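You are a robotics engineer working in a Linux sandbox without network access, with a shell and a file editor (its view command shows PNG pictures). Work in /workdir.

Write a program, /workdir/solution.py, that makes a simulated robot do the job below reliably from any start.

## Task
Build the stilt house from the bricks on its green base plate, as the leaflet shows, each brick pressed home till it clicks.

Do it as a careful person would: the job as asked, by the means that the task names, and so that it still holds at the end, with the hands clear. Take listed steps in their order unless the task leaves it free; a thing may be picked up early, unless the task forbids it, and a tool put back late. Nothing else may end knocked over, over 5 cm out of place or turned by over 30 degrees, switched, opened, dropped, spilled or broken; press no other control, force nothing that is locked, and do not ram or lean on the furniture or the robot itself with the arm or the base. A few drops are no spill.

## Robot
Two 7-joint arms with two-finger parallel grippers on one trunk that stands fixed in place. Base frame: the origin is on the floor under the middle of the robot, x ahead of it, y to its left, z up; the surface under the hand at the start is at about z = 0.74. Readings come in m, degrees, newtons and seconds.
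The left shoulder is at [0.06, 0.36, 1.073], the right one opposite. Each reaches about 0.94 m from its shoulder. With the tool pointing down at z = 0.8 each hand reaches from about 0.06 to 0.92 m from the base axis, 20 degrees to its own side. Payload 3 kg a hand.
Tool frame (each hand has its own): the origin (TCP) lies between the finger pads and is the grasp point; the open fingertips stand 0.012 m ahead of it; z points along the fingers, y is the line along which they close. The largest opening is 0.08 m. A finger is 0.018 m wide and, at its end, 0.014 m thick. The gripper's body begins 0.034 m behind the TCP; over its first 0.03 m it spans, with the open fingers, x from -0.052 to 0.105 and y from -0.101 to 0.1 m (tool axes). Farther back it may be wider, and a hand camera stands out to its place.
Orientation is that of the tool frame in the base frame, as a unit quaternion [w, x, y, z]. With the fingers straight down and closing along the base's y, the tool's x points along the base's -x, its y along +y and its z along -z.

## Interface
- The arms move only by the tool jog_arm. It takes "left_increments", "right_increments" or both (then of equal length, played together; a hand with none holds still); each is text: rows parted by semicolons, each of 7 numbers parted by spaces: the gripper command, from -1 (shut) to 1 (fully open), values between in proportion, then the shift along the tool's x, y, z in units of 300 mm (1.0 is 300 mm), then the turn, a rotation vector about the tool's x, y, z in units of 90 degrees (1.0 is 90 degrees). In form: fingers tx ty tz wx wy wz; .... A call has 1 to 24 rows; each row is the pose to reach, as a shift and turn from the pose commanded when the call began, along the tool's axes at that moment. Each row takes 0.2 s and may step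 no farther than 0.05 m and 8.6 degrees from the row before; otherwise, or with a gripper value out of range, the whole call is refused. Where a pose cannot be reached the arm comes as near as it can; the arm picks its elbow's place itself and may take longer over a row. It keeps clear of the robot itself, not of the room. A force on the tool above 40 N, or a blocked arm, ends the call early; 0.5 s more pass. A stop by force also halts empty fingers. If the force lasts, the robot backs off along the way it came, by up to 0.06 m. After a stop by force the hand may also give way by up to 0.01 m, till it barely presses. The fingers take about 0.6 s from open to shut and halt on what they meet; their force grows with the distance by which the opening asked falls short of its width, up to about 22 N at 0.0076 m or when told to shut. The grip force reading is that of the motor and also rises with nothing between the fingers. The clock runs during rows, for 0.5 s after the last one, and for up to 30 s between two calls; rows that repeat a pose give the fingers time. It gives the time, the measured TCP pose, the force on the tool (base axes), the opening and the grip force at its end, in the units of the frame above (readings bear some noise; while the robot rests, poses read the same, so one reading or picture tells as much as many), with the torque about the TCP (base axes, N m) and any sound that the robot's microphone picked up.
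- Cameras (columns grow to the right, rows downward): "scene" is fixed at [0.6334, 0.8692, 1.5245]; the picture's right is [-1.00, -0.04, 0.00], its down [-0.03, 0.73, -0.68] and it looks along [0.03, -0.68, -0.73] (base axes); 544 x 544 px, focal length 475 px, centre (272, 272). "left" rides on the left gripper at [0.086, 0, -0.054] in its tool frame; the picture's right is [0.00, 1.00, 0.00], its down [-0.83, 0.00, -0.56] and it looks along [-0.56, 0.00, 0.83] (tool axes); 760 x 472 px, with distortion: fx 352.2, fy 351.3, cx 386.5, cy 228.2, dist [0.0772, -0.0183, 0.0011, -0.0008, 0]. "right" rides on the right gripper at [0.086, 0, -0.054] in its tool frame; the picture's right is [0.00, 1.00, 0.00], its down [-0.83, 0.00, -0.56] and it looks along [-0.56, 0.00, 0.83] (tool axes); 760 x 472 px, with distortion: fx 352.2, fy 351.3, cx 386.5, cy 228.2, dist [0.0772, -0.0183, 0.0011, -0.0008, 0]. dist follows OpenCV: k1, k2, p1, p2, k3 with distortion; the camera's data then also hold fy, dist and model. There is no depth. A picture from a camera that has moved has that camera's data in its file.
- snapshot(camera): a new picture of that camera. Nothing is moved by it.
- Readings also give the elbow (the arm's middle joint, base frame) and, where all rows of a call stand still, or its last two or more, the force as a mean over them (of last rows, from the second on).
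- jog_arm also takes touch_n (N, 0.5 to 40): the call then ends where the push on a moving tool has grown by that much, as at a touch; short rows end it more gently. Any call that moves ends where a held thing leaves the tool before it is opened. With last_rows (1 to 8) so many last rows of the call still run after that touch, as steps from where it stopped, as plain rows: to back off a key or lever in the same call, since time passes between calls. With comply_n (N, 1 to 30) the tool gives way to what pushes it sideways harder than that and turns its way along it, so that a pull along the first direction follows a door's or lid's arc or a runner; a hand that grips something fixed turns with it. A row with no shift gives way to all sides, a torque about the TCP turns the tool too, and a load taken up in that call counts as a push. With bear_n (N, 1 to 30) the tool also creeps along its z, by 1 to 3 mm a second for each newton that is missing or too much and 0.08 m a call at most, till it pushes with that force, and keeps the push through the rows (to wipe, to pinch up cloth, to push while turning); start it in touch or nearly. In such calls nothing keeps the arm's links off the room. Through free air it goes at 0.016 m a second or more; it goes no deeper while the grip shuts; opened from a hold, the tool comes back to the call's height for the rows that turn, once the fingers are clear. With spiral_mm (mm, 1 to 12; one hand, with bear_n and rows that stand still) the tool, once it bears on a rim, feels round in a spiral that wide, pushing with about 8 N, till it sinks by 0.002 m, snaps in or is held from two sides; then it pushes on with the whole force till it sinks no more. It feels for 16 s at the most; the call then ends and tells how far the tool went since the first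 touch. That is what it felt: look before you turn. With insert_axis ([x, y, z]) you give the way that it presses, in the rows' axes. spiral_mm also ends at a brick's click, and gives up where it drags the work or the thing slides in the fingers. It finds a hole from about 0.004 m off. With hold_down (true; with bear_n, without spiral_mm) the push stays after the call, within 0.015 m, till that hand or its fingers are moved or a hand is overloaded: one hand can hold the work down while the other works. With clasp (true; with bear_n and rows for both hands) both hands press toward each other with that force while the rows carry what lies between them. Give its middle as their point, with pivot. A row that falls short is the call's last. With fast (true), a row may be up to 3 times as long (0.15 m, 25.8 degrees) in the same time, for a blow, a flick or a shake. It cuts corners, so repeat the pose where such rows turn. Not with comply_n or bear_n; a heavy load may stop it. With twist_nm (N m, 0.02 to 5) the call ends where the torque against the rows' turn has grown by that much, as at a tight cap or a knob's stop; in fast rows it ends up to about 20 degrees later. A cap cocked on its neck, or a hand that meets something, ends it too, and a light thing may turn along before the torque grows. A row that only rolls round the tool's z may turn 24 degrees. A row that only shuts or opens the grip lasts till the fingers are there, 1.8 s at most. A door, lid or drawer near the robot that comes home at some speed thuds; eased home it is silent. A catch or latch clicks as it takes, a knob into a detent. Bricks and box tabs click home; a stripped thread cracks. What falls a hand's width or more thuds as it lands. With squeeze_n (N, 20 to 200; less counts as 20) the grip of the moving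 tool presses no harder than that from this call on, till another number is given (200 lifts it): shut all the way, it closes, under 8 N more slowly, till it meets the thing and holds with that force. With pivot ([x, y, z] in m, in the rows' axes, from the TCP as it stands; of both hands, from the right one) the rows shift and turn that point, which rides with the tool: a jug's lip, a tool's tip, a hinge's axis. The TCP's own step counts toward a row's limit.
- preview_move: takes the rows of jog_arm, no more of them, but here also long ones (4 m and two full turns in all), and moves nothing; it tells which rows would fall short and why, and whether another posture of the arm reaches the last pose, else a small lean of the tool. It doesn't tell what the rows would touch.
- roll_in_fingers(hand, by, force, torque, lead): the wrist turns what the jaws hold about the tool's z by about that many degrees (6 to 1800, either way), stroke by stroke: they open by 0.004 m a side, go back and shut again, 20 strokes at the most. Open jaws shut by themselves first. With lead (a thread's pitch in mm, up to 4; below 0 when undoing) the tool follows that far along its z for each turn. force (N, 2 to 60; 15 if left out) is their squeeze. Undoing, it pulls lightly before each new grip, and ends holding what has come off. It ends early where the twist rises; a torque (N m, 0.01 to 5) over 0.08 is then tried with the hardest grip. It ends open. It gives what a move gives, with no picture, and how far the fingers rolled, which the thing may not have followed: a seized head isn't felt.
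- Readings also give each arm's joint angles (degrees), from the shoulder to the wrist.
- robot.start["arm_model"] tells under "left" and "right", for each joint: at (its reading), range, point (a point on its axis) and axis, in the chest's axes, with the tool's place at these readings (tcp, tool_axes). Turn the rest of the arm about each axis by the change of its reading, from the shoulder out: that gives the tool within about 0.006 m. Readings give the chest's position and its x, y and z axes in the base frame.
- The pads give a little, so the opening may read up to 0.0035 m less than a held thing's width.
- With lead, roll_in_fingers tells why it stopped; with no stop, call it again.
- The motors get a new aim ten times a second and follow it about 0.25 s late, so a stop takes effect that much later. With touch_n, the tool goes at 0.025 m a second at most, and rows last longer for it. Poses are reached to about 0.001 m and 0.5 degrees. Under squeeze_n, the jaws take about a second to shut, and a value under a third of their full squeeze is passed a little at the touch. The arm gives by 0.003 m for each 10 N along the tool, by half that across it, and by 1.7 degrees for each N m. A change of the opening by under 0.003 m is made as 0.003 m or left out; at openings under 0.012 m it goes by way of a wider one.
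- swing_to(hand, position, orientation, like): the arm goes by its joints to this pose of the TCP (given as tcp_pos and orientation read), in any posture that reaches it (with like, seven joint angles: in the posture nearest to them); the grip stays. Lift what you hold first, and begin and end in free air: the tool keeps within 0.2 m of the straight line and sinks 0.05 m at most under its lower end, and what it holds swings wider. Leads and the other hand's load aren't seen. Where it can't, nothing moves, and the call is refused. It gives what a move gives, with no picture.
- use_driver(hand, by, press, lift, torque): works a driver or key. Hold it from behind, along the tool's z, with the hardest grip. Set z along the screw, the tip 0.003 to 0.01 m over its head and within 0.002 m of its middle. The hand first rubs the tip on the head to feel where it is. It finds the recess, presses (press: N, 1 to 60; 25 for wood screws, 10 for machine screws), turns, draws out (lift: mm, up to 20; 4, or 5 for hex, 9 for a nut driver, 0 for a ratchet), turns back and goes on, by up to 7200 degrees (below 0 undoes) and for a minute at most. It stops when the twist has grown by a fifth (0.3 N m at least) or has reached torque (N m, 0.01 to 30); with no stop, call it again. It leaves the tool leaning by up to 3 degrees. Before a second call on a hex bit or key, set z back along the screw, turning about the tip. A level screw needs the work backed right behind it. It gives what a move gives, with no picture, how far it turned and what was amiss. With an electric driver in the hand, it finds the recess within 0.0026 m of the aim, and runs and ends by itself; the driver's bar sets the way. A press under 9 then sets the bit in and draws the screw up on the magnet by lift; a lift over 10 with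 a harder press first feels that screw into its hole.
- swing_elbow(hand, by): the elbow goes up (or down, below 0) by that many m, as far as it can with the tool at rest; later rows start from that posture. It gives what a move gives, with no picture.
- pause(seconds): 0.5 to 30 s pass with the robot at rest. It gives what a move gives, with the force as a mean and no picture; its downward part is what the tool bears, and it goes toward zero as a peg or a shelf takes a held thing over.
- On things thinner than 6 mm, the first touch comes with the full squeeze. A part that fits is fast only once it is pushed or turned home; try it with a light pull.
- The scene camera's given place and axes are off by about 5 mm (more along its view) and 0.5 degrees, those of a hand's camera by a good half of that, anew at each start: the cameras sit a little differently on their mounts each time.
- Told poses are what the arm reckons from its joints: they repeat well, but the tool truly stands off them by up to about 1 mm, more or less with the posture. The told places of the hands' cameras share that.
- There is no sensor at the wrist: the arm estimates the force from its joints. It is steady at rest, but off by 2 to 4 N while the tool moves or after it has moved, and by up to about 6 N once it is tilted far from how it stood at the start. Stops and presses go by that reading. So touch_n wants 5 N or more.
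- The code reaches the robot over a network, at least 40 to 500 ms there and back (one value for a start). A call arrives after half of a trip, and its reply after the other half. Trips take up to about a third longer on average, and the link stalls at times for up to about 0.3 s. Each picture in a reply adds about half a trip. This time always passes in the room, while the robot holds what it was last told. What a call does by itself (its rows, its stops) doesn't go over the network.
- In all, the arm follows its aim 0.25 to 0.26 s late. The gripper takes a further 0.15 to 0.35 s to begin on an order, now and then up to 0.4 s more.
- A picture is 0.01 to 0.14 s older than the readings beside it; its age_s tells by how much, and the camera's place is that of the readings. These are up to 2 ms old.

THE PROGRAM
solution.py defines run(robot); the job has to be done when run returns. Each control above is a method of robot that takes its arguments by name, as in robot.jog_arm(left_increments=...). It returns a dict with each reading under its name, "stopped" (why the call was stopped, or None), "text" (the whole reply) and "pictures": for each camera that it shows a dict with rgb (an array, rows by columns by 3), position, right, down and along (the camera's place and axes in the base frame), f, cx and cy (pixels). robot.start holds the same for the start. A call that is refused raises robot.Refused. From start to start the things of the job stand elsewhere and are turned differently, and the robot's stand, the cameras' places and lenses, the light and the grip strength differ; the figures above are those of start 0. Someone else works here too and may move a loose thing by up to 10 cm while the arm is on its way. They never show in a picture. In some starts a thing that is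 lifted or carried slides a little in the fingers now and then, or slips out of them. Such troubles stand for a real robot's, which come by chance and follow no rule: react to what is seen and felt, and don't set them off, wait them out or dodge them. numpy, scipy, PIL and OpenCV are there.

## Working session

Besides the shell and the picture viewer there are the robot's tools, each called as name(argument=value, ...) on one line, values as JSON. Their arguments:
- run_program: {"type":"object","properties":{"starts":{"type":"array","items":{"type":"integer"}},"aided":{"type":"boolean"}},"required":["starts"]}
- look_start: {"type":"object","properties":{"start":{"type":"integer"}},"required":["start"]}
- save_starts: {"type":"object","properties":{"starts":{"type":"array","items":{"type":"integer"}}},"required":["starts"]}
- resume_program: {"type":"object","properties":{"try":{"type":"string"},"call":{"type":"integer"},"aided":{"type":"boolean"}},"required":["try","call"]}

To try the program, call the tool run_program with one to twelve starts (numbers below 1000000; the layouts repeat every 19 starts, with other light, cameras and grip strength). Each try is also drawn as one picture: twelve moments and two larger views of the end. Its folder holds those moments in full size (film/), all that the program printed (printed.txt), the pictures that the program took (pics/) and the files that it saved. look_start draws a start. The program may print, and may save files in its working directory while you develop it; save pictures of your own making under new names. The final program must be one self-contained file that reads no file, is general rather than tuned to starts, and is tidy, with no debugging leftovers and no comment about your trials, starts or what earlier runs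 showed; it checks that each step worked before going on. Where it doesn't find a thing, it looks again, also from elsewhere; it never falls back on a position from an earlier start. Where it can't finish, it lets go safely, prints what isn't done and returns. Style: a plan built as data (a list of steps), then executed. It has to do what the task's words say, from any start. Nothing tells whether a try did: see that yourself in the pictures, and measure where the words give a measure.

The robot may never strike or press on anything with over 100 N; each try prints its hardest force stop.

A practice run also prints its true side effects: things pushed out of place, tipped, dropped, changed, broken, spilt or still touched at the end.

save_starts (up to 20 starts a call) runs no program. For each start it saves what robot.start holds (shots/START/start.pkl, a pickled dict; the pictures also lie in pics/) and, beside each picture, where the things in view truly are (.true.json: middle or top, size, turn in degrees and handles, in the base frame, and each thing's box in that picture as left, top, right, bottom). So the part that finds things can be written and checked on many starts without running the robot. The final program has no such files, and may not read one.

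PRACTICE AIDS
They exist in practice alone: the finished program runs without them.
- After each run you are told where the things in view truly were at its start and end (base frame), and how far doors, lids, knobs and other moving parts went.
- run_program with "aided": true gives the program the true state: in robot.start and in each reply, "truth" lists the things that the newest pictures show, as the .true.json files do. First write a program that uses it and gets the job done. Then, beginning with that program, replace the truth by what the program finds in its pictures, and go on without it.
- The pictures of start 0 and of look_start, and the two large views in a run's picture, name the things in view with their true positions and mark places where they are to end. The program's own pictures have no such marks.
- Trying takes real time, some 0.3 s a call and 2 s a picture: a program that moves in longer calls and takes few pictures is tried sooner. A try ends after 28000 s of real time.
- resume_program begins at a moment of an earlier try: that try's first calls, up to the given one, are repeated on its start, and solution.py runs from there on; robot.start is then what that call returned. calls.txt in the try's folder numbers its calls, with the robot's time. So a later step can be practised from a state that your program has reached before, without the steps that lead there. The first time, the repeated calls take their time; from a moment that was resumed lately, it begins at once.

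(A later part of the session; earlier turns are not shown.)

View /workdir/tmp/m.png

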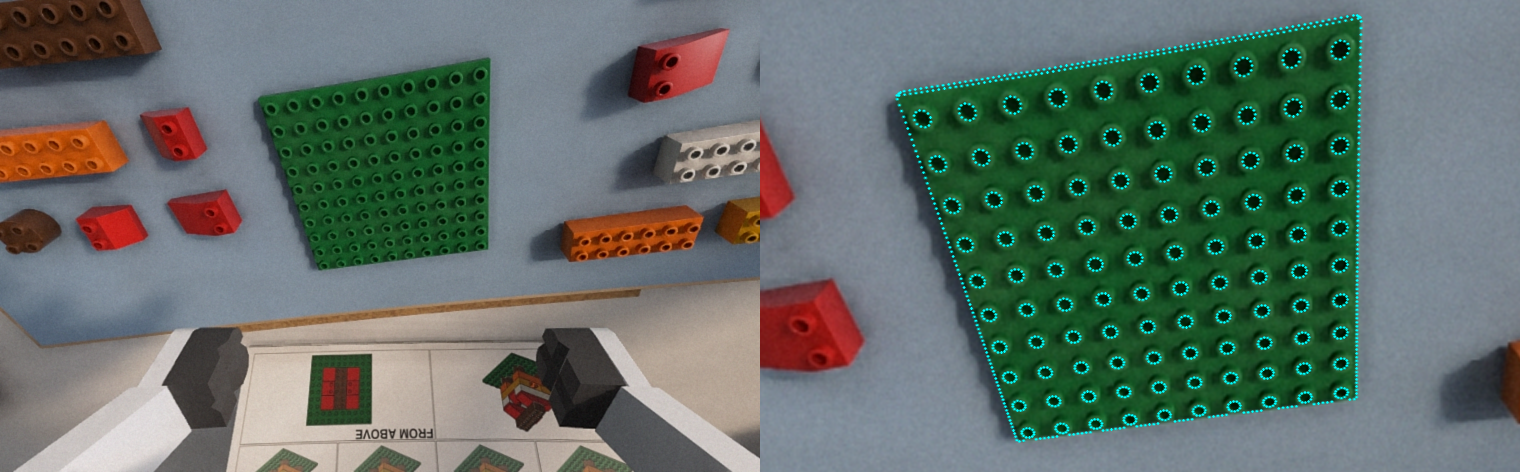

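```bash
cd /workdir && ls dev tmp | head -80 && wc -l dev/*.py && cat dev/10_geom.py dev/20_parts.py
```

```text
dev:
10_geom.py
20_parts.py
30_vision.py
40_find.py
45_scene.py
50_arm.py
60_plan.py
70_build.py
base0.py
build.sh
calls.py
lib.py
show.py
sub.py
x_common.py
x_dev.py
x_exp1.py
x_exp2.py

tmp:
C0.npy
a.txt
b.txt
leaf0.png
leaf1.png
leaf2.png
leaf3.png
leaf4.png
leaf5.png
leaf6.png
leaf7.png
leaf8.png
m.png
mont.py
reach.py
rec0.pkl
rec20.pkl
scenes0.png
scenes1.png
scenes2.png
scenes3.png
t1.py
t10.py
t11.py
t12.py
t2.py
t3.py
t4.py
t5.py
t6.py
t7.py
t8.py
t9.py
tri.py
   91 dev/10_geom.py
  169 dev/20_parts.py
  133 dev/30_vision.py
  130 dev/40_find.py
  179 dev/45_scene.py
  151 dev/50_arm.py
  168 dev/60_plan.py
  266 dev/70_build.py
   28 dev/base0.py
    7 dev/calls.py
   36 dev/lib.py
    6 dev/show.py
    8 dev/sub.py
   10 dev/x_common.py
   73 dev/x_dev.py
   53 dev/x_exp1.py
   24 dev/x_exp2.py
 1532 total
"""Builds the stilt house of the leaflet on its green base plate.

The hand cameras find the plate and the bricks by colour and fit their edges
and stud holes.  Each brick is lined up with the house in one picture that
shows both, set on the studs and pressed till it clicks.
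"""
import functools
import itertools
from collections import namedtuple

import cv2
import numpy as np
from scipy.ndimage import maximum_filter1d
from scipy.optimize import least_squares
from scipy.spatial import ConvexHull, cKDTree
from scipy.spatial.transform import Rotation


# ---------------------------------------------------------------- poses (4 x 4)

def shift(x=0.0, y=0.0, z=0.0):
    pose = np.eye(4)
    pose[:3, 3] = x, y, z
    return pose


def turn(x=0.0, y=0.0, z=0.0):
    """A rotation vector, in degrees, as a pose."""
    pose = np.eye(4)
    pose[:3, :3] = cv2.Rodrigues(np.radians([x, y, z]))[0]
    return pose


def from_vector(vector):
    return shift(*vector[:3]) @ turn(*vector[3:])


def to_vector(pose):
    return np.r_[pose[:3, 3], Rotation.from_matrix(pose[:3, :3]).as_rotvec(degrees=True)]


def inverse(pose):
    return np.linalg.inv(pose)


def apply(pose, points):
    return np.asarray(points) @ pose[:3, :3].T + pose[:3, 3]


def wrap(degrees, period=360.0):
    return (degrees + period / 2) % period - period / 2


def bearing(vector):
    return np.degrees(np.arctan2(vector[1], vector[0]))


def heading(degrees):
    return np.array([np.cos(np.radians(degrees)), np.sin(np.radians(degrees))])


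def yaw_of(pose):
    return bearing(pose[:2, 0])


def lean_of(pose):
    return np.degrees(np.arccos(np.clip(pose[2, 2], -1, 1)))


def level(x, y, z, yaw):
    return shift(x, y, z) @ turn(z=yaw)


def levelled(pose, z):
    return level(*pose[:2, 3], z, yaw_of(pose))


def gap(a, b):
    """The horizontal distance between two poses."""
    return np.linalg.norm(a[:2, 3] - b[:2, 3])


def box(xs, ys, zs):
    return np.array(list(itertools.product(xs, ys, zs)), float)


def lattice(xs, ys, zs, spacing):
    """Points that fill a box."""
    return box(*[np.linspace(a, b, int(np.ceil(abs(b - a) / spacing)) + 1) for a, b in (xs, ys, zs)])


# ---------------------------------------------------------------- the kit

PITCH = 0.016
PLAY = 0.0003
BRICK_HEIGHT = 0.0192
PLATE_HEIGHT = 0.0064
LIP_HEIGHT = 0.0069
STUD_HEIGHT = 0.0042
STUD_RADIUS = 0.0047
HOLE_RADIUS = 0.00285


class Solid:
    """A convex body, perhaps with hollow studs on top."""

    def __init__(self, corners, studs=()):
        self.corners = self.extremes = np.asarray(corners, float)
        self.studs = np.reshape(studs, (-1, 3))
        self.hull = ConvexHull(self.corners)
        self.faces = np.unique(self.hull.equations.round(7), axis=0)

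    def holds(self, points):
        return (points @ self.faces[:, :3].T + self.faces[:, 3] < 0).all(1)

    def hides(self, eye, points, slack=2e-4):
        """Which of the points it hides from the eye (all in its own frame)."""
        rays = eye - points
        height = points @ self.faces[:, :3].T + self.faces[:, 3] + slack
        climb = rays @ self.faces[:, :3].T
        cross = -height / np.where(np.abs(climb) < 1e-12, 1e-12, climb)
        enter = np.where(climb < 0, cross, 0).max(1).clip(0)
        leave = np.where(climb >= 0, cross, 1).min(1).clip(None, 1)
        hidden = enter < leave
        if len(self.studs) and eye[2] > self.studs[0, 2]:
            top = self.studs[0, 2]
            low = np.flatnonzero(~hidden & (points[:, 2] < top - slack))
            for z in np.linspace(top - STUD_HEIGHT, top, 3):
                along = ((z - points[low, 2]) / rays[low, 2]).clip(0)
                at = points[low, :2] + rays[low, :2] * along[:, None]
                near = ((at[:, None] - self.studs[:, :2]) ** 2).sum(2).min(1)
                hidden[low] |= near < (STUD_RADIUS + slack) ** 2
        return hidden


class Part(Solid):
    """A kind of brick.  Its origin is the middle of its underside; a slope falls along x."""

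    def __init__(self, name, colour, length, width=2, form="block", height=BRICK_HEIGHT):
        self.name, self.colour, self.form, self.height = name, colour, form, height
        self.half = np.array([length, width]) * PITCH / 2 - PLAY
        self.symmetry = 360 if form == "slope" else 90 if length == width else 180
        x, y = self.half
        columns = (np.arange(length) - (length - 1) / 2) * PITCH
        rows = (np.arange(width) - (width - 1) / 2) * PITCH
        if form == "round":
            angles = np.linspace(0, 2 * np.pi, 40, endpoint=False)
            corners = [(x * np.cos(a), x * np.sin(a), z) for a in angles for z in (0, height)]
        elif form == "slope":
            side = [(-x, 0), (x, 0), (x, LIP_HEIGHT), (PITCH - x, height), (-x, height)]
            corners = [(u, v, z) for u, z in side for v in (-y, y)]
            columns = columns[:1]
        else:
            corners = box((-x, x), (-y, y), (0, height))
        super().__init__(corners, box(columns, rows, [height + STUD_HEIGHT]))
        self.edge_samples = self.sample_edges()
        angles = np.linspace(0, 2 * np.pi, 12 if len(self.studs) > 4 else 24, endpoint=False)
        ring = np.c_[np.cos(angles), np.sin(angles), 0 * angles]
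        self.rims = (self.studs[:, None] + HOLE_RADIUS * ring).reshape(-1, 3)
        self.rim_tangents = np.tile(np.cross([0, 0, 1], ring), (len(self.studs), 1))
        outer = np.r_[self.corners, (self.studs[:, None] + STUD_RADIUS * ring[::3]).reshape(-1, 3)]
        self.extremes = outer[ConvexHull(outer).vertices]
        self.middle = np.array([0, 0, height / 2])
        self.alone = [(self, np.eye(4))]
        inner = lattice((0.002 - x, x - 0.002), (0.002 - y, y - 0.002), (0.002, height - 0.002), 0.008)
        self.bulk = inner[self.holds(inner)]

    def likenesses(self, pose):
        """The poses in which it looks the same."""
        return [pose @ turn(z=yaw) for yaw in range(0, 360, self.symmetry)]

    def nearest_likeness(self, pose, other):
        return max(self.likenesses(pose), key=lambda like: like[:3, 0] @ other[:3, 0])

    def sample_edges(self, spacing=0.002):
        """Points along the edges, each with its tangent and the two faces that meet there."""
        samples = []
        for i, neighbours in enumerate(self.hull.neighbors):
            for j in neighbours[neighbours > i]:
                one, other = self.hull.equations[[i, j], :3]
                if one @ other < 0.9999:
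                    a, b = self.corners[np.intersect1d(*self.hull.simplices[[i, j]])]
                    length = np.linalg.norm(b - a)
                    count = max(1, int(length / spacing))
                    samples += [(a + (b - a) * (k + 0.5) / count, (b - a) / length, one, other)
                                for k in range(count)]
        return np.array(samples).transpose(1, 0, 2)

    def edges(self, eye):
        """The edge points that face the eye: points, tangents and which lie on a hole's rim."""
        points, tangents, one, other = self.edge_samples
        front = [((eye - points) * normal).sum(1) > 0 for normal in (one, other)]
        shown = (front[0] ^ front[1]) | (front[0] & ((one * other).sum(1) < 0.7))
        rims = len(self.rims) if eye[2] - self.rims[0, 2] > 0.15 * np.linalg.norm(eye) else 0
        return (np.r_[points[shown], self.rims[:rims]],
                np.r_[tangents[shown], self.rim_tangents[:rims]],
                np.arange(shown.sum() + rims) >= shown.sum())


class Thing:
    """A loose brick, or the plate with what is built on it."""

    def __init__(self, part, pose):
        self.part, self.pose, self.parts = part, pose, [(part, np.eye(4))]

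    @property
    def middle(self):
        return apply(self.pose, self.part.middle)

    @property
    def solids(self):
        return [(part, self.pose @ place) for part, place in self.parts]


def solids_of(things):
    return [solid for thing in things for solid in thing.solids]


PLATE = Part("green base plate", "green", 10, 10, height=PLATE_HEIGHT)
STILT = Part("brown round brick", "brown", 2, form="round")
ORANGE = Part("orange two-by-six brick", "orange", 6)
YELLOW = Part("yellow two-by-six brick", "yellow", 6)
WHITE = Part("white two-by-six brick", "white", 6)
RIDGE = Part("brown two-by-six brick", "brown", 6)
SHORT_SLOPE = Part("red two-by-two sloped brick", "red", 2, form="slope")
LONG_SLOPE = Part("red two-by-three sloped brick", "red", 3, form="slope")
BRICKS = [STILT, ORANGE, YELLOW, WHITE, RIDGE, SHORT_SLOPE, LONG_SLOPE]


# ---------------------------------------------------------------- the plan

class Step(namedtuple("Step", "part across back storey yaw")):
    """A brick's place in the house: studs from the plate's middle, storey and turn."""

    @property
    def seat(self):
        return level(self.across * PITCH, self.back * PITCH,
                     PLATE_HEIGHT + self.storey * BRICK_HEIGHT, self.yaw)

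    def __str__(self):
        return f"{self.part.name} at ({self.across}, {self.back}) in storey {self.storey}"


PLAN = [
    Step(STILT, -2, 2, 0, 0), Step(STILT, 2, 2, 0, 0),
    Step(STILT, -2, -2, 0, 0), Step(STILT, 2, -2, 0, 0),
    Step(ORANGE, 0, 2, 1, 0), Step(ORANGE, 0, -2, 1, 0),
    Step(YELLOW, -2, 0, 2, 90), Step(YELLOW, 2, 0, 2, 90),
    Step(SHORT_SLOPE, -2, 0, 3, 180), Step(SHORT_SLOPE, 2, 0, 3, 0),
    Step(WHITE, 0, 2, 3, 0), Step(WHITE, 0, -2, 3, 0),
    Step(LONG_SLOPE, -1.5, 2, 4, 180), Step(LONG_SLOPE, 1.5, 2, 4, 0),
    Step(LONG_SLOPE, -1.5, -2, 4, 180), Step(LONG_SLOPE, 1.5, -2, 4, 0),
    Step(RIDGE, 0, 0, 5, 90),
]


class Setback(Exception):
    """Something didn't go as planned; the robot has to look and plan again."""
```

```bash
cd /workdir && cat dev/30_vision.py dev/40_find.py
```

```text
# ---------------------------------------------------------------- pictures

Fit = namedtuple("Fit", "pose support")
NEARBY = [shift(*point) for point in lattice((-0.005, 0.005), (-0.005, 0.005), (0, 0), 0.001)]


def sample(image, pixels):
    """Bilinear samples of an image at an array of pixels (rows, columns, 2)."""
    return cv2.remap(image, pixels.astype(np.float32), None, cv2.INTER_LINEAR,
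                     borderMode=cv2.BORDER_REPLICATE)


class View:
    """A picture, the pose of its camera, and the solids known to stand in front of it."""

    def __init__(self, picture, correction=np.eye(4), blockers=()):
        self.rgb = np.asarray(picture["rgb"], np.uint8)
        self.smooth = cv2.GaussianBlur(self.rgb.astype(np.float32), (0, 0), 0.8)
        self.told = shift(*picture["position"])
        axes = np.c_[picture["right"], picture["down"], picture["along"]]
        self.told[:3, :3] = Rotation.from_matrix(axes).as_matrix()
        self.pose = self.told @ correction
        self.focal = np.array([picture["f"], picture.get("fy", picture["f"])])
        self.centre = np.array([picture["cx"], picture["cy"]])
        self.dist = np.array(picture.get("dist", np.zeros(5)), float)
        self.size = np.array(self.rgb.shape[1::-1])
        self.blockers = list(blockers)

    def project(self, points):
        local = (points - self.pose[:3, 3]) @ self.pose[:3, :3]
        x, y = np.moveaxis(local[..., :2] / local[..., 2:].clip(1e-3), -1, 0)
        k1, k2, p1, p2, k3 = self.dist
        r2 = np.minimum(x * x + y * y, 2.5)
        gain = 1 + r2 * (k1 + r2 * (k2 + r2 * k3)) + np.clip(2 * (p1 * y + p2 * x), -0.1, 0.1)
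        return np.stack([x * gain + p2 * r2, y * gain + p1 * r2], -1) * self.focal + self.centre

    def rays(self, pixels):
        flat = (np.reshape(pixels, (-1, 1, 2)) - self.centre) / self.focal
        flat = cv2.undistortPoints(flat, np.eye(3), self.dist)[:, 0]
        return np.c_[flat, np.ones(len(flat))] @ self.pose[:3, :3].T

    def on_plane(self, pixels, z):
        rays, eye = self.rays(pixels), self.pose[:3, 3]
        return eye + rays * ((z - eye[2]) / rays[:, 2:].clip(None, -1e-3))

    def inside(self, pixels, margin=3):
        return ((pixels > margin) & (pixels < self.size - 1 - margin)).all(-1)

    def sees(self, points, solids=()):
        """Which points are in the picture and behind none of the placed solids."""
        seen = self.inside(self.project(points))
        for solid, pose in self.blockers + list(solids):
            if seen.any():
                back = inverse(pose)
                seen[seen] = ~solid.hides(apply(back, self.pose[:3, 3]), apply(back, points[seen]))
        return seen

    def edges(self, parts, pose, others=()):
        """The visible edge points of an assembly, in its own frame."""
        found = []
        for part, place in parts:
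            points, tangents, rim = part.edges(apply(inverse(pose @ place), self.pose[:3, 3]))
            found.append((apply(place, points), tangents @ place[:3, :3].T, rim))
        points, tangents, rim = (np.concatenate(column) for column in zip(*found))
        solids = [(part, pose @ place) for part, place in parts] + list(others)
        seen = self.sees(apply(pose, points), solids)
        return points[seen], tangents[seen], rim[seen]

    def trace(self, edges, pose):
        """Pixels of the edge points, with unit vectors along and across (out of a hole)."""
        pixels = self.project(apply(pose, edges[0]))
        along = self.project(apply(pose, edges[0] + 1e-4 * edges[1])) - pixels
        along /= np.linalg.norm(along, axis=1, keepdims=True) + 1e-12
        return pixels, along, np.c_[-along[:, 1], along[:, 0]]

    def contrast(self, inner, outer, rim):
        """Edge strength from 0 to 1; at a rim it counts only if the hole is the darker side."""
        step = (outer - inner) / np.sqrt((outer + inner).mean(-1, keepdims=True) / 2 + 20)
        size = np.where(rim, step.sum(-1).clip(0) / np.sqrt(2), np.linalg.norm(step, axis=-1))
        return size / (size + 1.0)

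    def search(self, parts, pose, offsets, others=()):
        """The best of the given offsets (poses in the assembly's frame) by edge strength."""
        edges = self.edges(parts, pose, others)
        edges = [column[::len(column) // 700 * 4 + 1] for column in edges]
        if len(edges[0]) < 10:
            return pose
        across = self.trace(edges, pose)[2]
        poses = pose @ np.asarray(offsets)
        pixels = self.project(edges[0] @ poses[:, :3, :3].transpose(0, 2, 1) + poses[:, None, :3, 3])
        strength = self.contrast(sample(self.smooth, pixels - 2 * across),
                                 sample(self.smooth, pixels + 2 * across), edges[2])
        return poses[(strength * self.inside(pixels)).sum(1).argmax()]

    def match(self, edges, pose, reach):
        """For each edge point, the best picture edge across it: pixel, normal, offset, strength."""
        pixels, along, across = self.trace(edges, pose)
        steps = np.arange(-2 * reach - 3, 2 * reach + 4) / 2
        line = pixels[:, None] + steps[:, None] * across[:, None]
        profile = sum(sample(self.smooth, line + k * along[:, None]) for k in (-1, 0, 1)) / 3
        strength = self.contrast(profile[:, :-4], profile[:, 4:], edges[2][:, None])
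        before, middle, after = strength[:, :-2], strength[:, 1:-1], strength[:, 2:]
        steps = steps[3:-3]
        peaks = middle * (middle >= before) * (middle > after)
        best = np.arange(len(pixels)), (peaks * np.exp(-0.5 * (steps / reach) ** 2)).argmax(1)
        bend = np.minimum((before - 2 * middle + after)[best], -1e-9)
        offset = steps[best[1]] + np.clip(0.25 * (before - after)[best] / bend, -0.5, 0.5)
        return pixels, across, offset, peaks[best]

    def fit(self, parts, pose, spread, others=(), start=None, reaches=(5, 4, 3, 2, 2, 2)):
        """Fits an assembly's pose to the edges.  `spread` is how far it may be from `pose`,
        in metres and degrees about its own axes."""
        spread = np.asarray(spread, float)
        change = np.zeros(6) if start is None else to_vector(inverse(pose) @ start)
        edges = self.edges(parts, pose @ from_vector(change), others)
        if len(edges[0]) < 20:
            return Fit(pose, 0.0)
        nudges = np.diag([1e-5] * 3 + [1e-2] * 3)
        for reach in reaches:
            pixels, across, offset, strength = self.match(edges, pose @ from_vector(change), reach)
            moved = [self.project(apply(pose @ from_vector(change + n), edges[0])) for n in nudges]
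            slope = ((np.array(moved) - pixels) * across).sum(2).T / nudges.sum(0)
            weight = 2 * strength ** 2 / (1 + (offset / (0.15 * reach ** 2)) ** 2)
            normal = slope.T @ (slope * weight[:, None]) + np.diag(spread ** -2)
            change += np.linalg.solve(normal, slope.T @ (weight * offset) - change / spread ** 2)
        pose = pose @ from_vector(change)
        _, _, offset, strength = self.match(edges, pose, 3)
        return Fit(pose, np.mean((np.abs(offset) < 1.2) & (strength > 0.3)))

    def fit_near(self, parts, pose, spread, others=()):
        return self.fit(parts, pose, spread, others, self.search(parts, pose, NEARBY, others))


# ---------------------------------------------------------------- finding things by colour

CELL = 0.002
MAP_ORIGIN = np.array([0.2, -0.9])
MAP_SHAPE = (900, 500)
COLOURS = {"red": (-25, 9, 0.25), "brown": (-30, 36, 0.1), "orange": (10, 31, 0.5),
           "yellow": (28, 62, 0.45), "green": (95, 170, 0.35)}     # hues, least saturation
Sighting = namedtuple("Sighting", "merit part pose")


def cells(points):
    """Column and row of points in a map of the table."""
    return np.round((points[..., :2] - MAP_ORIGIN) / CELL).astype(np.int32)


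def map_points(z):
    rows, columns = np.indices(MAP_SHAPE)
    return np.dstack([columns, rows, 0 * rows]) * CELL + np.r_[MAP_ORIGIN, z]


def fill(image, corners, value, margin=0):
    outline = cv2.convexHull(np.round(corners).astype(np.int32))
    cv2.polylines(image, [outline], True, value, max(1, 2 * margin))
    return cv2.fillConvexPoly(image, outline, value)


def disc(radius):
    return cv2.getStructuringElement(cv2.MORPH_ELLIPSE, (2 * radius + 1, 2 * radius + 1))


def upright(part, z):
    step = 3 if part is PLATE else 6 if part.form == "block" else 12
    return [level(0, 0, z, yaw) for yaw in range(0, part.symmetry, step)]


class Finder:
    """Lays a picture flat on the ground and matches outlines to its patches of colour."""

    def __init__(self, view, ground, known=(), region=True):
        self.view, self.ground, self.known = view, ground, list(known)
        rgb = cv2.GaussianBlur(view.smooth, (0, 0), 0.8)
        hue, self.saturation, value = cv2.split(cv2.cvtColor(rgb, cv2.COLOR_RGB2HSV))
        self.hue = wrap(hue)
        self.value = value / np.percentile(value[self.saturation < 0.4], 70)
        self.chroma = self.saturation * self.value
        self.blueness = (rgb[..., 2] - rgb[..., 0]) / (rgb[..., 2] + rgb[..., 0] + 1)
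        self.pixels = np.float32(view.project(map_points(ground)))
        self.shown = view.inside(self.pixels) & region & ~self.shadow(view.blockers)
        self.bare = self.shown & ~self.shadow(self.known)

    def flatten(self, mask):
        return sample(np.uint8(mask), self.pixels) > 0

    def silhouette(self, solids, margin=0):
        mask = np.zeros(self.hue.shape, np.uint8)
        for solid, pose in solids:
            fill(mask, self.view.project(apply(pose, solid.extremes)).clip(-1e4, 1e4), 1, margin)
        return mask > 0

    def shadow(self, solids):
        return self.flatten(self.silhouette(solids, margin=3))

    def masks(self, colour):
        if colour == "white":
            return [(self.blueness < limit) & (self.saturation < 0.35)
                    for limit in np.linspace(-0.07, 0.07, 5)]
        low, high, saturation = COLOURS[colour]
        mask = (self.hue > low) & (self.hue < high) & (self.saturation > saturation)
        if colour == "brown":
            mask = cv2.dilate(np.uint8(mask & (self.value < 0.65) & (self.chroma < 0.4)), disc(1))
        return [mask]

    def colour_fits(self, part, pose):
        """Tells apart the colours whose masks overlap."""
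        inside = self.silhouette([(part, pose)])
        if part.colour in ("brown", "orange"):
            return (np.percentile(self.chroma[inside], 85) > 0.43) == (part.colour == "orange")
        return part.colour != "yellow" or np.percentile(self.hue[inside], 40) > 29

    def patches(self, part):
        """The patches of a part's colour that may be one: each with a map of where the colour
        is (1), is not (0) or may be hidden (0.5)."""
        alike = self.shadow([solid for solid in self.known if solid[0].colour == part.colour])
        unsure = ~self.bare | self.flatten((self.saturation > 0.4) & (part is PLATE))
        for mask in self.masks(part.colour):
            flat = np.uint8(self.flatten(mask) & self.shown & ~alike)
            flat = cv2.morphologyEx(flat, cv2.MORPH_CLOSE, disc(1))
            _, labels, stats, _ = cv2.connectedComponentsWithStats(
                cv2.morphologyEx(flat, cv2.MORPH_OPEN, disc(3)))
            sizes = stats[1:, cv2.CC_STAT_AREA] * CELL ** 2 / (4 * part.half.prod())
            for label in np.flatnonzero((sizes > 0.25) & (sizes < 8)) + 1:
                patch = cv2.findNonZero(np.uint8(labels == label)).reshape(-1, 2)
                yield patch, np.maximum(flat, np.float32(0.5) * unsure)

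    def outlines(self, part, patch, evidence, stances):
        """Each stance, set where its outline matches the patch best, with its score; best first."""
        eye = self.view.pose[:3, 3]
        margin = int(1.5 * part.half[0] / CELL) + 8
        corner = (patch.min(0) - margin).clip(0)
        (left, top), (right, bottom) = corner, patch.max(0) + margin
        evidence = evidence[top:bottom, left:right]
        ray = np.r_[patch.mean(0) * CELL + MAP_ORIGIN, self.ground] - eye
        matches = []
        for stance in stances:
            middle = apply(stance, part.middle)
            scale = (middle[2] - eye[2]) / ray[2]
            pose = shift(*(eye + scale * ray - middle)) @ stance
            rays = apply(pose, part.extremes) - eye
            outline = cells(eye + rays * ray[2] / rays[:, 2:].clip(None, -0.01))
            first, size = outline.min(0) - 3, np.ptp(outline, axis=0)[::-1] + 7
            if (size <= evidence.shape).all():
                inner = fill(np.zeros(size, np.float32), outline - first, 1)
                ring = cv2.dilate(inner, disc(3)) - inner
                pattern = inner / inner.sum() - ring / ring.sum() / 2
                _, score, _, best = cv2.minMaxLoc(cv2.matchTemplate(evidence, pattern, cv2.TM_CCORR))
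                matches.append((score, shift(*(corner + best - first) * CELL * scale) @ pose))
        return sorted(matches, key=lambda match: -match[0])

    def find(self, part, stances, spread, tries=10, support=0.7):
        """Yields sightings of a part in one of the stances, confirmed by its edges."""
        for patch, evidence in self.patches(part):
            matches = self.outlines(part, patch, evidence, stances)[:tries]
            fits = [(self.view.fit_near(part.alone, pose, spread, self.known), score)
                    for score, pose in matches if score > max(0.5, matches[0][0] - 0.1)]
            if fits:
                fit, score = max(fits, key=lambda entry: entry[0].support)
                if fit.support > support and self.colour_fits(part, fit.pose):
                    yield Sighting(fit.support + score, part, fit.pose)
```

```bash
cd /workdir && cat dev/45_scene.py dev/50_arm.py
```

```text
# ---------------------------------------------------------------- what is known of the table

TABLE_HEIGHT = 0.74
ON_THE_GROUND = [0.01, 0.01, 0.001, 0.2, 0.2, 10]
ANYHOW = [0.01, 0.01, 0.01, 10, 10, 10]


def overlap(part, pose, solids):
    return any(max(other.holds(apply(inverse(place) @ pose, part.bulk)).mean(),
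                   part.holds(apply(inverse(pose) @ place, other.bulk)).mean()) > 0.25
               for other, place in solids)


def clarity(view, part, pose, others):
    """Over 0 where the view shows a brick well enough to find it, 1 where it must show."""
    ray = view.pose[:3, 3] - apply(pose, part.middle)
    distance = np.linalg.norm(ray)
    seen = view.sees(apply(pose, part.bulk), others).mean()
    return min((ray[2] / distance - 0.5) / 0.1, (0.44 - distance) / 0.08, (seen - 0.8) / 0.15, 1)


class Scene:
    """The house, the loose bricks, and the stretch of ground that the kit was laid out on."""

    def __init__(self):
        self.house, self.loose, self.ground = None, [], TABLE_HEIGHT
        self.frame = self.corners = self.region = None
        self.surroundings = np.zeros(MAP_SHAPE, np.float32)

    def set_area(self, corners):
        """Takes a rectangle round the plate as free ground.  Other things stand beyond it:
        low ones at its ends, the leaning leaflet behind it."""
        self.corners = np.array(corners)
        local = apply(inverse(self.frame), map_points(self.ground))[..., :2]
        beyond = np.maximum(self.corners[0] - local, local - self.corners[1])
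        ends = (1.7 * (beyond[..., 0] - 0.06)).clip(0, 0.08)
        behind = (1.7 * (local[..., 1] - self.corners[1, 1] - 0.06)).clip(0)
        self.surroundings = np.float32(np.maximum(ends, behind))
        self.region = (beyond < 0.14).all(-1)

    def set_area_round_kit(self):
        points = np.concatenate([apply(inverse(self.frame) @ brick.pose, brick.part.corners)
                                 for brick in self.loose] + [PLATE.corners])[:, :2]
        self.set_area([points.min(0), points.max(0)])

    def overhang(self, part, pose):
        local = apply(inverse(self.frame) @ pose, part.corners)[:, :2]
        return max((self.corners[0] - local).max(), (local - self.corners[1]).max(), 0)

    def stands_flat(self, pose):
        return lean_of(pose) < 4 and abs(pose[2, 3] - self.ground) < 0.004

    def find_plate(self, view):
        """The pose of the bare plate, from nothing but this picture."""
        stances = [stance for z in TABLE_HEIGHT + np.arange(-0.015, 0.04, 0.012)
                   for stance in upright(PLATE, z)]
        found = Finder(view, TABLE_HEIGHT).find(PLATE, stances, [0.01] * 3 + [1, 1, 5], support=0.5)
        for sighting in found:
            pose = view.fit(PLATE.alone, sighting.pose, ANYHOW).pose
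            if self.rim_agrees(view, pose, []):
                return PLATE.nearest_likeness(pose, self.house.pose if self.house else turn(z=-90))
        return None

    @staticmethod
    def rim_agrees(view, pose, others):
        """Whether the green ends at the plate's rim; the studs alone also fit a stud off."""
        along = np.arange(-4, 5) * PITCH
        for side in PLATE.likenesses(pose):
            for out, z, green in ((0.074, PLATE_HEIGHT, True), (0.091, 0.003, False)):
                points = apply(side, box([out], along, [z]))
                seen = view.sees(points, others)
                r, g, b = sample(view.smooth, view.project(points)[None])[0].T
                wrong = seen & ((g > 1.12 * np.maximum(r, b)) != green)
                if wrong.sum() > max(2, 0.7 * seen.sum()):
                    return False
        return True

    def fit_house(self, view, near, others):
        parts, near = self.house.parts, levelled(near, self.ground)
        fit = view.fit_near(parts, near, ON_THE_GROUND, others)
        bricks = [(part, fit.pose @ seat) for part, seat in parts[1:]]
        return fit if self.rim_agrees(view, fit.pose, others + bricks) else fit._replace(support=0)

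    def follow_house(self, view, held=()):
        """Brings the house's pose up to date; False if the picture doesn't show it."""
        others = solids_of(self.loose) + list(held)
        fit = self.fit_house(view, self.house.pose, others)
        if fit.support < 0.6:
            finder = Finder(view, self.ground, others, self.region)
            for patch, evidence in finder.patches(PLATE):
                for _, pose in finder.outlines(PLATE, patch, evidence, upright(PLATE, self.ground))[:3]:
                    for near in PLATE.likenesses(PLATE.nearest_likeness(pose, self.house.pose)):
                        other = self.fit_house(view, near, others)
                        if other.support > fit.support + 0.02:
                            fit = other
        if fit.support >= 0.6:
            self.house.pose = fit.pose
        return fit.support >= 0.6

    def track(self, view, brick, others):
        flat = self.stands_flat(brick.pose)
        near = levelled(brick.pose, self.ground) if flat else brick.pose
        fit = view.fit_near(brick.parts, near, ON_THE_GROUND if flat else ANYHOW, others)
        trust = 0.5 if self.surplus(brick.part) > 0 else 1.0
        return [Sighting(fit.support + trust, brick.part, fit.pose)] if fit.support > 0.68 else []

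    def update(self, view):
        """Brings all that the picture shows up to date; returns the loose bricks that it shows."""
        if view.sees(apply(self.house.pose, PLATE.bulk)).mean() > 0.8:
            self.follow_house(view)
        clear = {brick: clarity(view, brick.part, brick.pose, self.all_but(brick))
                 for brick in self.loose}
        unclear = self.house.solids + solids_of(brick for brick in clear if clear[brick] <= 0)
        finder = Finder(view, self.ground, unclear, self.region)
        sightings = [sighting for brick in clear if clear[brick] > 0
                     for sighting in self.track(view, brick, self.all_but(brick))]
        sightings += [sighting for part in BRICKS
                      for sighting in finder.find(part, upright(part, self.ground), ON_THE_GROUND)
                      if clarity(view, part, sighting.pose, unclear) > 0]
        seen = []
        for _, part, pose in sorted(sightings, key=lambda sighting: -sighting.merit):
            if not overlap(part, pose, self.house.solids + solids_of(seen)):
                seen.append(self.identify(part, pose))
        self.loose = seen + [brick for brick in clear if clear[brick] < 1
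                             and not overlap(brick.part, brick.pose, solids_of(seen))]
        return seen

    def identify(self, part, pose):
        for brick in self.loose:
            if brick.part is part and gap(brick.pose, pose) < 0.006:
                brick.pose = part.nearest_likeness(pose, brick.pose)
                return brick
        return Thing(part, pose)

    def all_but(self, thing):
        return solids_of(other for other in [self.house] + self.loose if other is not thing)

    def surplus(self, part):
        """How many more of a kind are known than the plan takes."""
        return (sum(known is part for known, _ in self.all_but(None))
                - sum(step.part is part for step in PLAN))

    def missing(self):
        return [part for part in BRICKS for _ in range(-self.surplus(part))]


class Terrain:
    """Maps of how high things stand: the fixed ones, and all with the brick that is on top."""

    def __init__(self, scene, margin, without=None):
        self.bricks = [brick for brick in scene.loose if brick is not without]
        self.fixed = scene.surroundings + np.float32(scene.ground)
        margin = int(np.ceil(margin / CELL))
        if scene.house not in (without, None):
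            for part, pose in scene.house.solids:
                points = apply(pose, part.extremes)
                fill(self.fixed, cells(points), points[:, 2].max(), margin)
        self.heights, self.owners = self.fixed.copy(), np.zeros(MAP_SHAPE, np.uint8)
        shapes = [apply(brick.pose, brick.part.extremes) for brick in self.bricks]
        for index, points in sorted(enumerate(shapes), key=lambda entry: entry[1][:, 2].max()):
            fill(self.heights, cells(points), points[:, 2].max(), margin)
            fill(self.owners, cells(points), index, margin)

    @staticmethod
    def under(points):
        columns, rows = cells(points).clip(0, np.subtract(MAP_SHAPE, 1)[::-1]).T
        return rows, columns

    def headroom(self, points):
        return (points[:, 2] - self.heights[self.under(points)]).min()

    def in_the_way(self, points, clearance=0.001):
        """The loose bricks that the points run into; None if they run into something fixed."""
        at, low = self.under(points), points[:, 2] - clearance
        if (low < self.fixed[at]).any():
            return None
        return [self.bricks[index] for index in np.unique(self.owners[at][low < self.heights[at]])]


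# ---------------------------------------------------------------- the arms

DOWN = turn(y=180)
FULL_OPENING = 0.08
FINGERTIP = 0.012
ARM_LENGTH = 0.7194         # shoulder to wrist, stretched
HAND_LENGTH = 0.207         # wrist to TCP, along the tool
WRIST_OFFSET = 0.088        # wrist to TCP, across the tool
WRIST_RANGE = 155


def finger_solids(opening):
    """The fingers as they stand in the hand camera's way, in the tool's frame."""
    solids = []
    for side in (1, -1):
        def out(*ys):
            return side * (opening / 2 + np.array(ys))
        solids.append(Solid(box((-0.0102, 0.0102), out(-0.0005, 0.017), (-0.011, 0.013))))
        solids.append(Solid(np.r_[box((-0.011, 0.011), out(0.008, 0.018), [-0.003]),
                                  box((-0.014, 0.014), out(0.015, 0.038), [-0.04])]))
    return solids


@functools.lru_cache(None)
def hand_points(opening):
    """Points on the fingers, the gripper's body and the camera, in the tool's frame."""
    finger = np.concatenate([lattice((-0.009, 0.009), (0, 0.015), (-0.004, FINGERTIP), 0.008),
                             lattice((-0.01, 0.01), (0.008, 0.022), (-0.014, -0.014), 0.008),
                             lattice((-0.011, 0.011), (0.012, 0.028), (-0.024, -0.024), 0.008)])
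    finger[:, 1] += opening / 2
    return np.concatenate([finger, finger * [1, -1, 1],
                           lattice((-0.052, 0.034), (-0.102, 0.102), (-0.034, -0.034), 0.015),
                           lattice((-0.052, 0.05), (-0.102, 0.102), (-0.13, -0.065), 0.035),
                           lattice((0.05, 0.107), (-0.013, 0.013), (-0.065, -0.047), 0.02)])


def hand_eye(sightings, guess):
    """From pairs (told camera pose, pose of one thing as seen from it): the camera's offset
    from its told pose, the thing's pose, and the largest disagreement left."""
    def errors(x):
        back = inverse(guess @ from_vector(x[6:]))
        return np.array([to_vector(back @ told @ from_vector(x[:6]) @ seen) for told, seen in sightings])

    noise, mount = np.repeat([0.0003, 0.1], 3), np.repeat([0.003, 0.4], 3)
    x = least_squares(lambda x: np.r_[(errors(x) / noise).ravel(), x[:6] / mount],
                      np.zeros(12), x_scale=np.tile(mount, 2)).x
    return from_vector(x[:6]), guess @ from_vector(x[6:]), np.abs(errors(x)[:, :3]).max()


class Arm:
    def __init__(self, robot, side):
        self.robot, self.side = robot, side
        self.outward = 1 if side == "left" else -1
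        joints = robot.start["arm_model"][side]
        self.shoulder = np.add(robot.start["chest position"], joints["point"][0])
        self.correction = np.eye(4)
        self.asked_opening = FULL_OPENING
        self.load = None        # the held brick, with its pose in the tool's frame
        self.read(robot.start)

    def read(self, reply):
        w, x, y, z = reply[self.side + "_orientation"]
        self.pose = shift(*reply[self.side + "_tcp_pos"])
        self.pose[:3, :3] = Rotation.from_quat([x, y, z, w]).as_matrix()
        self.opening = reply[self.side + "_opening"]
        self.force = np.array(reply[self.side + "_force"])
        self.reply = reply

    def view(self, picture):
        fingers = [(solid, self.pose) for solid in finger_solids(self.opening)]
        return View(picture, self.correction, fingers)

    def look(self):
        self.read(self.robot.pause(seconds=0.5))
        return self.view(self.robot.snapshot(camera=self.side)["pictures"][self.side])

    def shape(self):
        """Points of the hand and what it holds, in the tool's frame."""
        points = hand_points(self.asked_opening)
        return np.r_[points, apply(self.load.pose, self.load.part.bulk)] if self.load else points

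    def azimuth(self, pose):
        return bearing(pose[:3, 3] - self.shoulder)

    def wrist(self, pose):
        """The hand's turn against the arm, in degrees from the middle of the wrist's range."""
        return wrap(bearing((self.shoulder - pose[:3, 3]) @ pose[:3, :3]) + 45 * self.outward)

    def slack(self, pose):
        """By how much the arm could stretch farther."""
        x, y, z = (self.shoulder - pose[:3, 3]) @ pose[:3, :3]
        return ARM_LENGTH - np.hypot(np.hypot(x, y) - WRIST_OFFSET, z + HAND_LENGTH)

    def reaches(self, pose, slack):
        return self.slack(pose) > slack and abs(self.wrist(pose)) < WRIST_RANGE

    def between(self, start, end, step):
        """Poses from start to end, turning the way round that the wrist allows."""
        swing = (self.wrist(end) + self.azimuth(end)) - (self.wrist(start) + self.azimuth(start))
        rest = to_vector(inverse(turn(z=swing) @ start) @ end)[3:]
        way = end[:3, 3] - start[:3, 3]
        count = int(max(np.linalg.norm(way) / step, (abs(swing) + np.linalg.norm(rest)) / 8)) + 1
        poses = []
        for part in np.arange(1, count + 1) / count:
            poses.append(turn(z=swing * part) @ start @ turn(*rest * part))
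            poses[-1][:3, 3] = start[:3, 3] + way * part
        return poses

    def jog(self, poses, **options):
        """One call; False if the robot ended it early."""
        grip = 2 * self.asked_opening / FULL_OPENING - 1
        units = np.repeat([0.3, 90], 3)
        rows = [np.r_[grip, to_vector(inverse(self.pose) @ pose) / units] for pose in poses]
        text = "; ".join(" ".join(f"{value:.6f}" for value in row) for row in rows)
        self.read(self.robot.jog_arm(**{self.side + "_increments": text}, **options))
        if self.load and self.opening < 0.012:
            raise Setback(f"the {self.load.part.name} slipped out of the fingers")
        return not self.reply["stopped"]

    def move(self, *waypoints, step=0.04, **options):
        """Goes through the waypoints; False if the robot stopped on the way."""
        poses = []
        for start, end in zip((self.pose,) + waypoints, waypoints):
            poses += self.between(start, end, step)
        calls = np.array_split(poses, (len(poses) + 23) // 24)
        return all(self.jog(call, **options) for call in calls)

    def go(self, *waypoints, **options):
        """Like move, but it has to get there."""
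        if not self.move(*waypoints, **options):
            raise Setback(f"the {self.side} arm was stopped: {self.reply['stopped']}")
        if np.abs(self.miss(waypoints[-1])).max() > 0.004:
            raise Setback(f"the {self.side} arm fell short")

    def miss(self, goal):
        """How far the ends of a long brick in the fingers would be from their goal."""
        ends = box((-0.04, 0.04), [0], [0.019])
        return apply(self.pose, ends) - apply(goal, ends)

    def settle(self, goal, tolerance):
        """Creeps sideways up to a pose that the joints' friction keeps it from."""
        for _ in range(5):
            if np.linalg.norm(self.miss(goal)[:, :2], axis=1).max() > tolerance:
                goal = shift(z=self.pose[2, 3] - goal[2, 3]) @ goal
                self.jog([self.pose @ from_vector(0.6 * to_vector(inverse(self.pose) @ goal))] * 2)

    def grip(self, opening):
        self.asked_opening = min(opening, FULL_OPENING)
        self.jog([self.pose] * 3)
```

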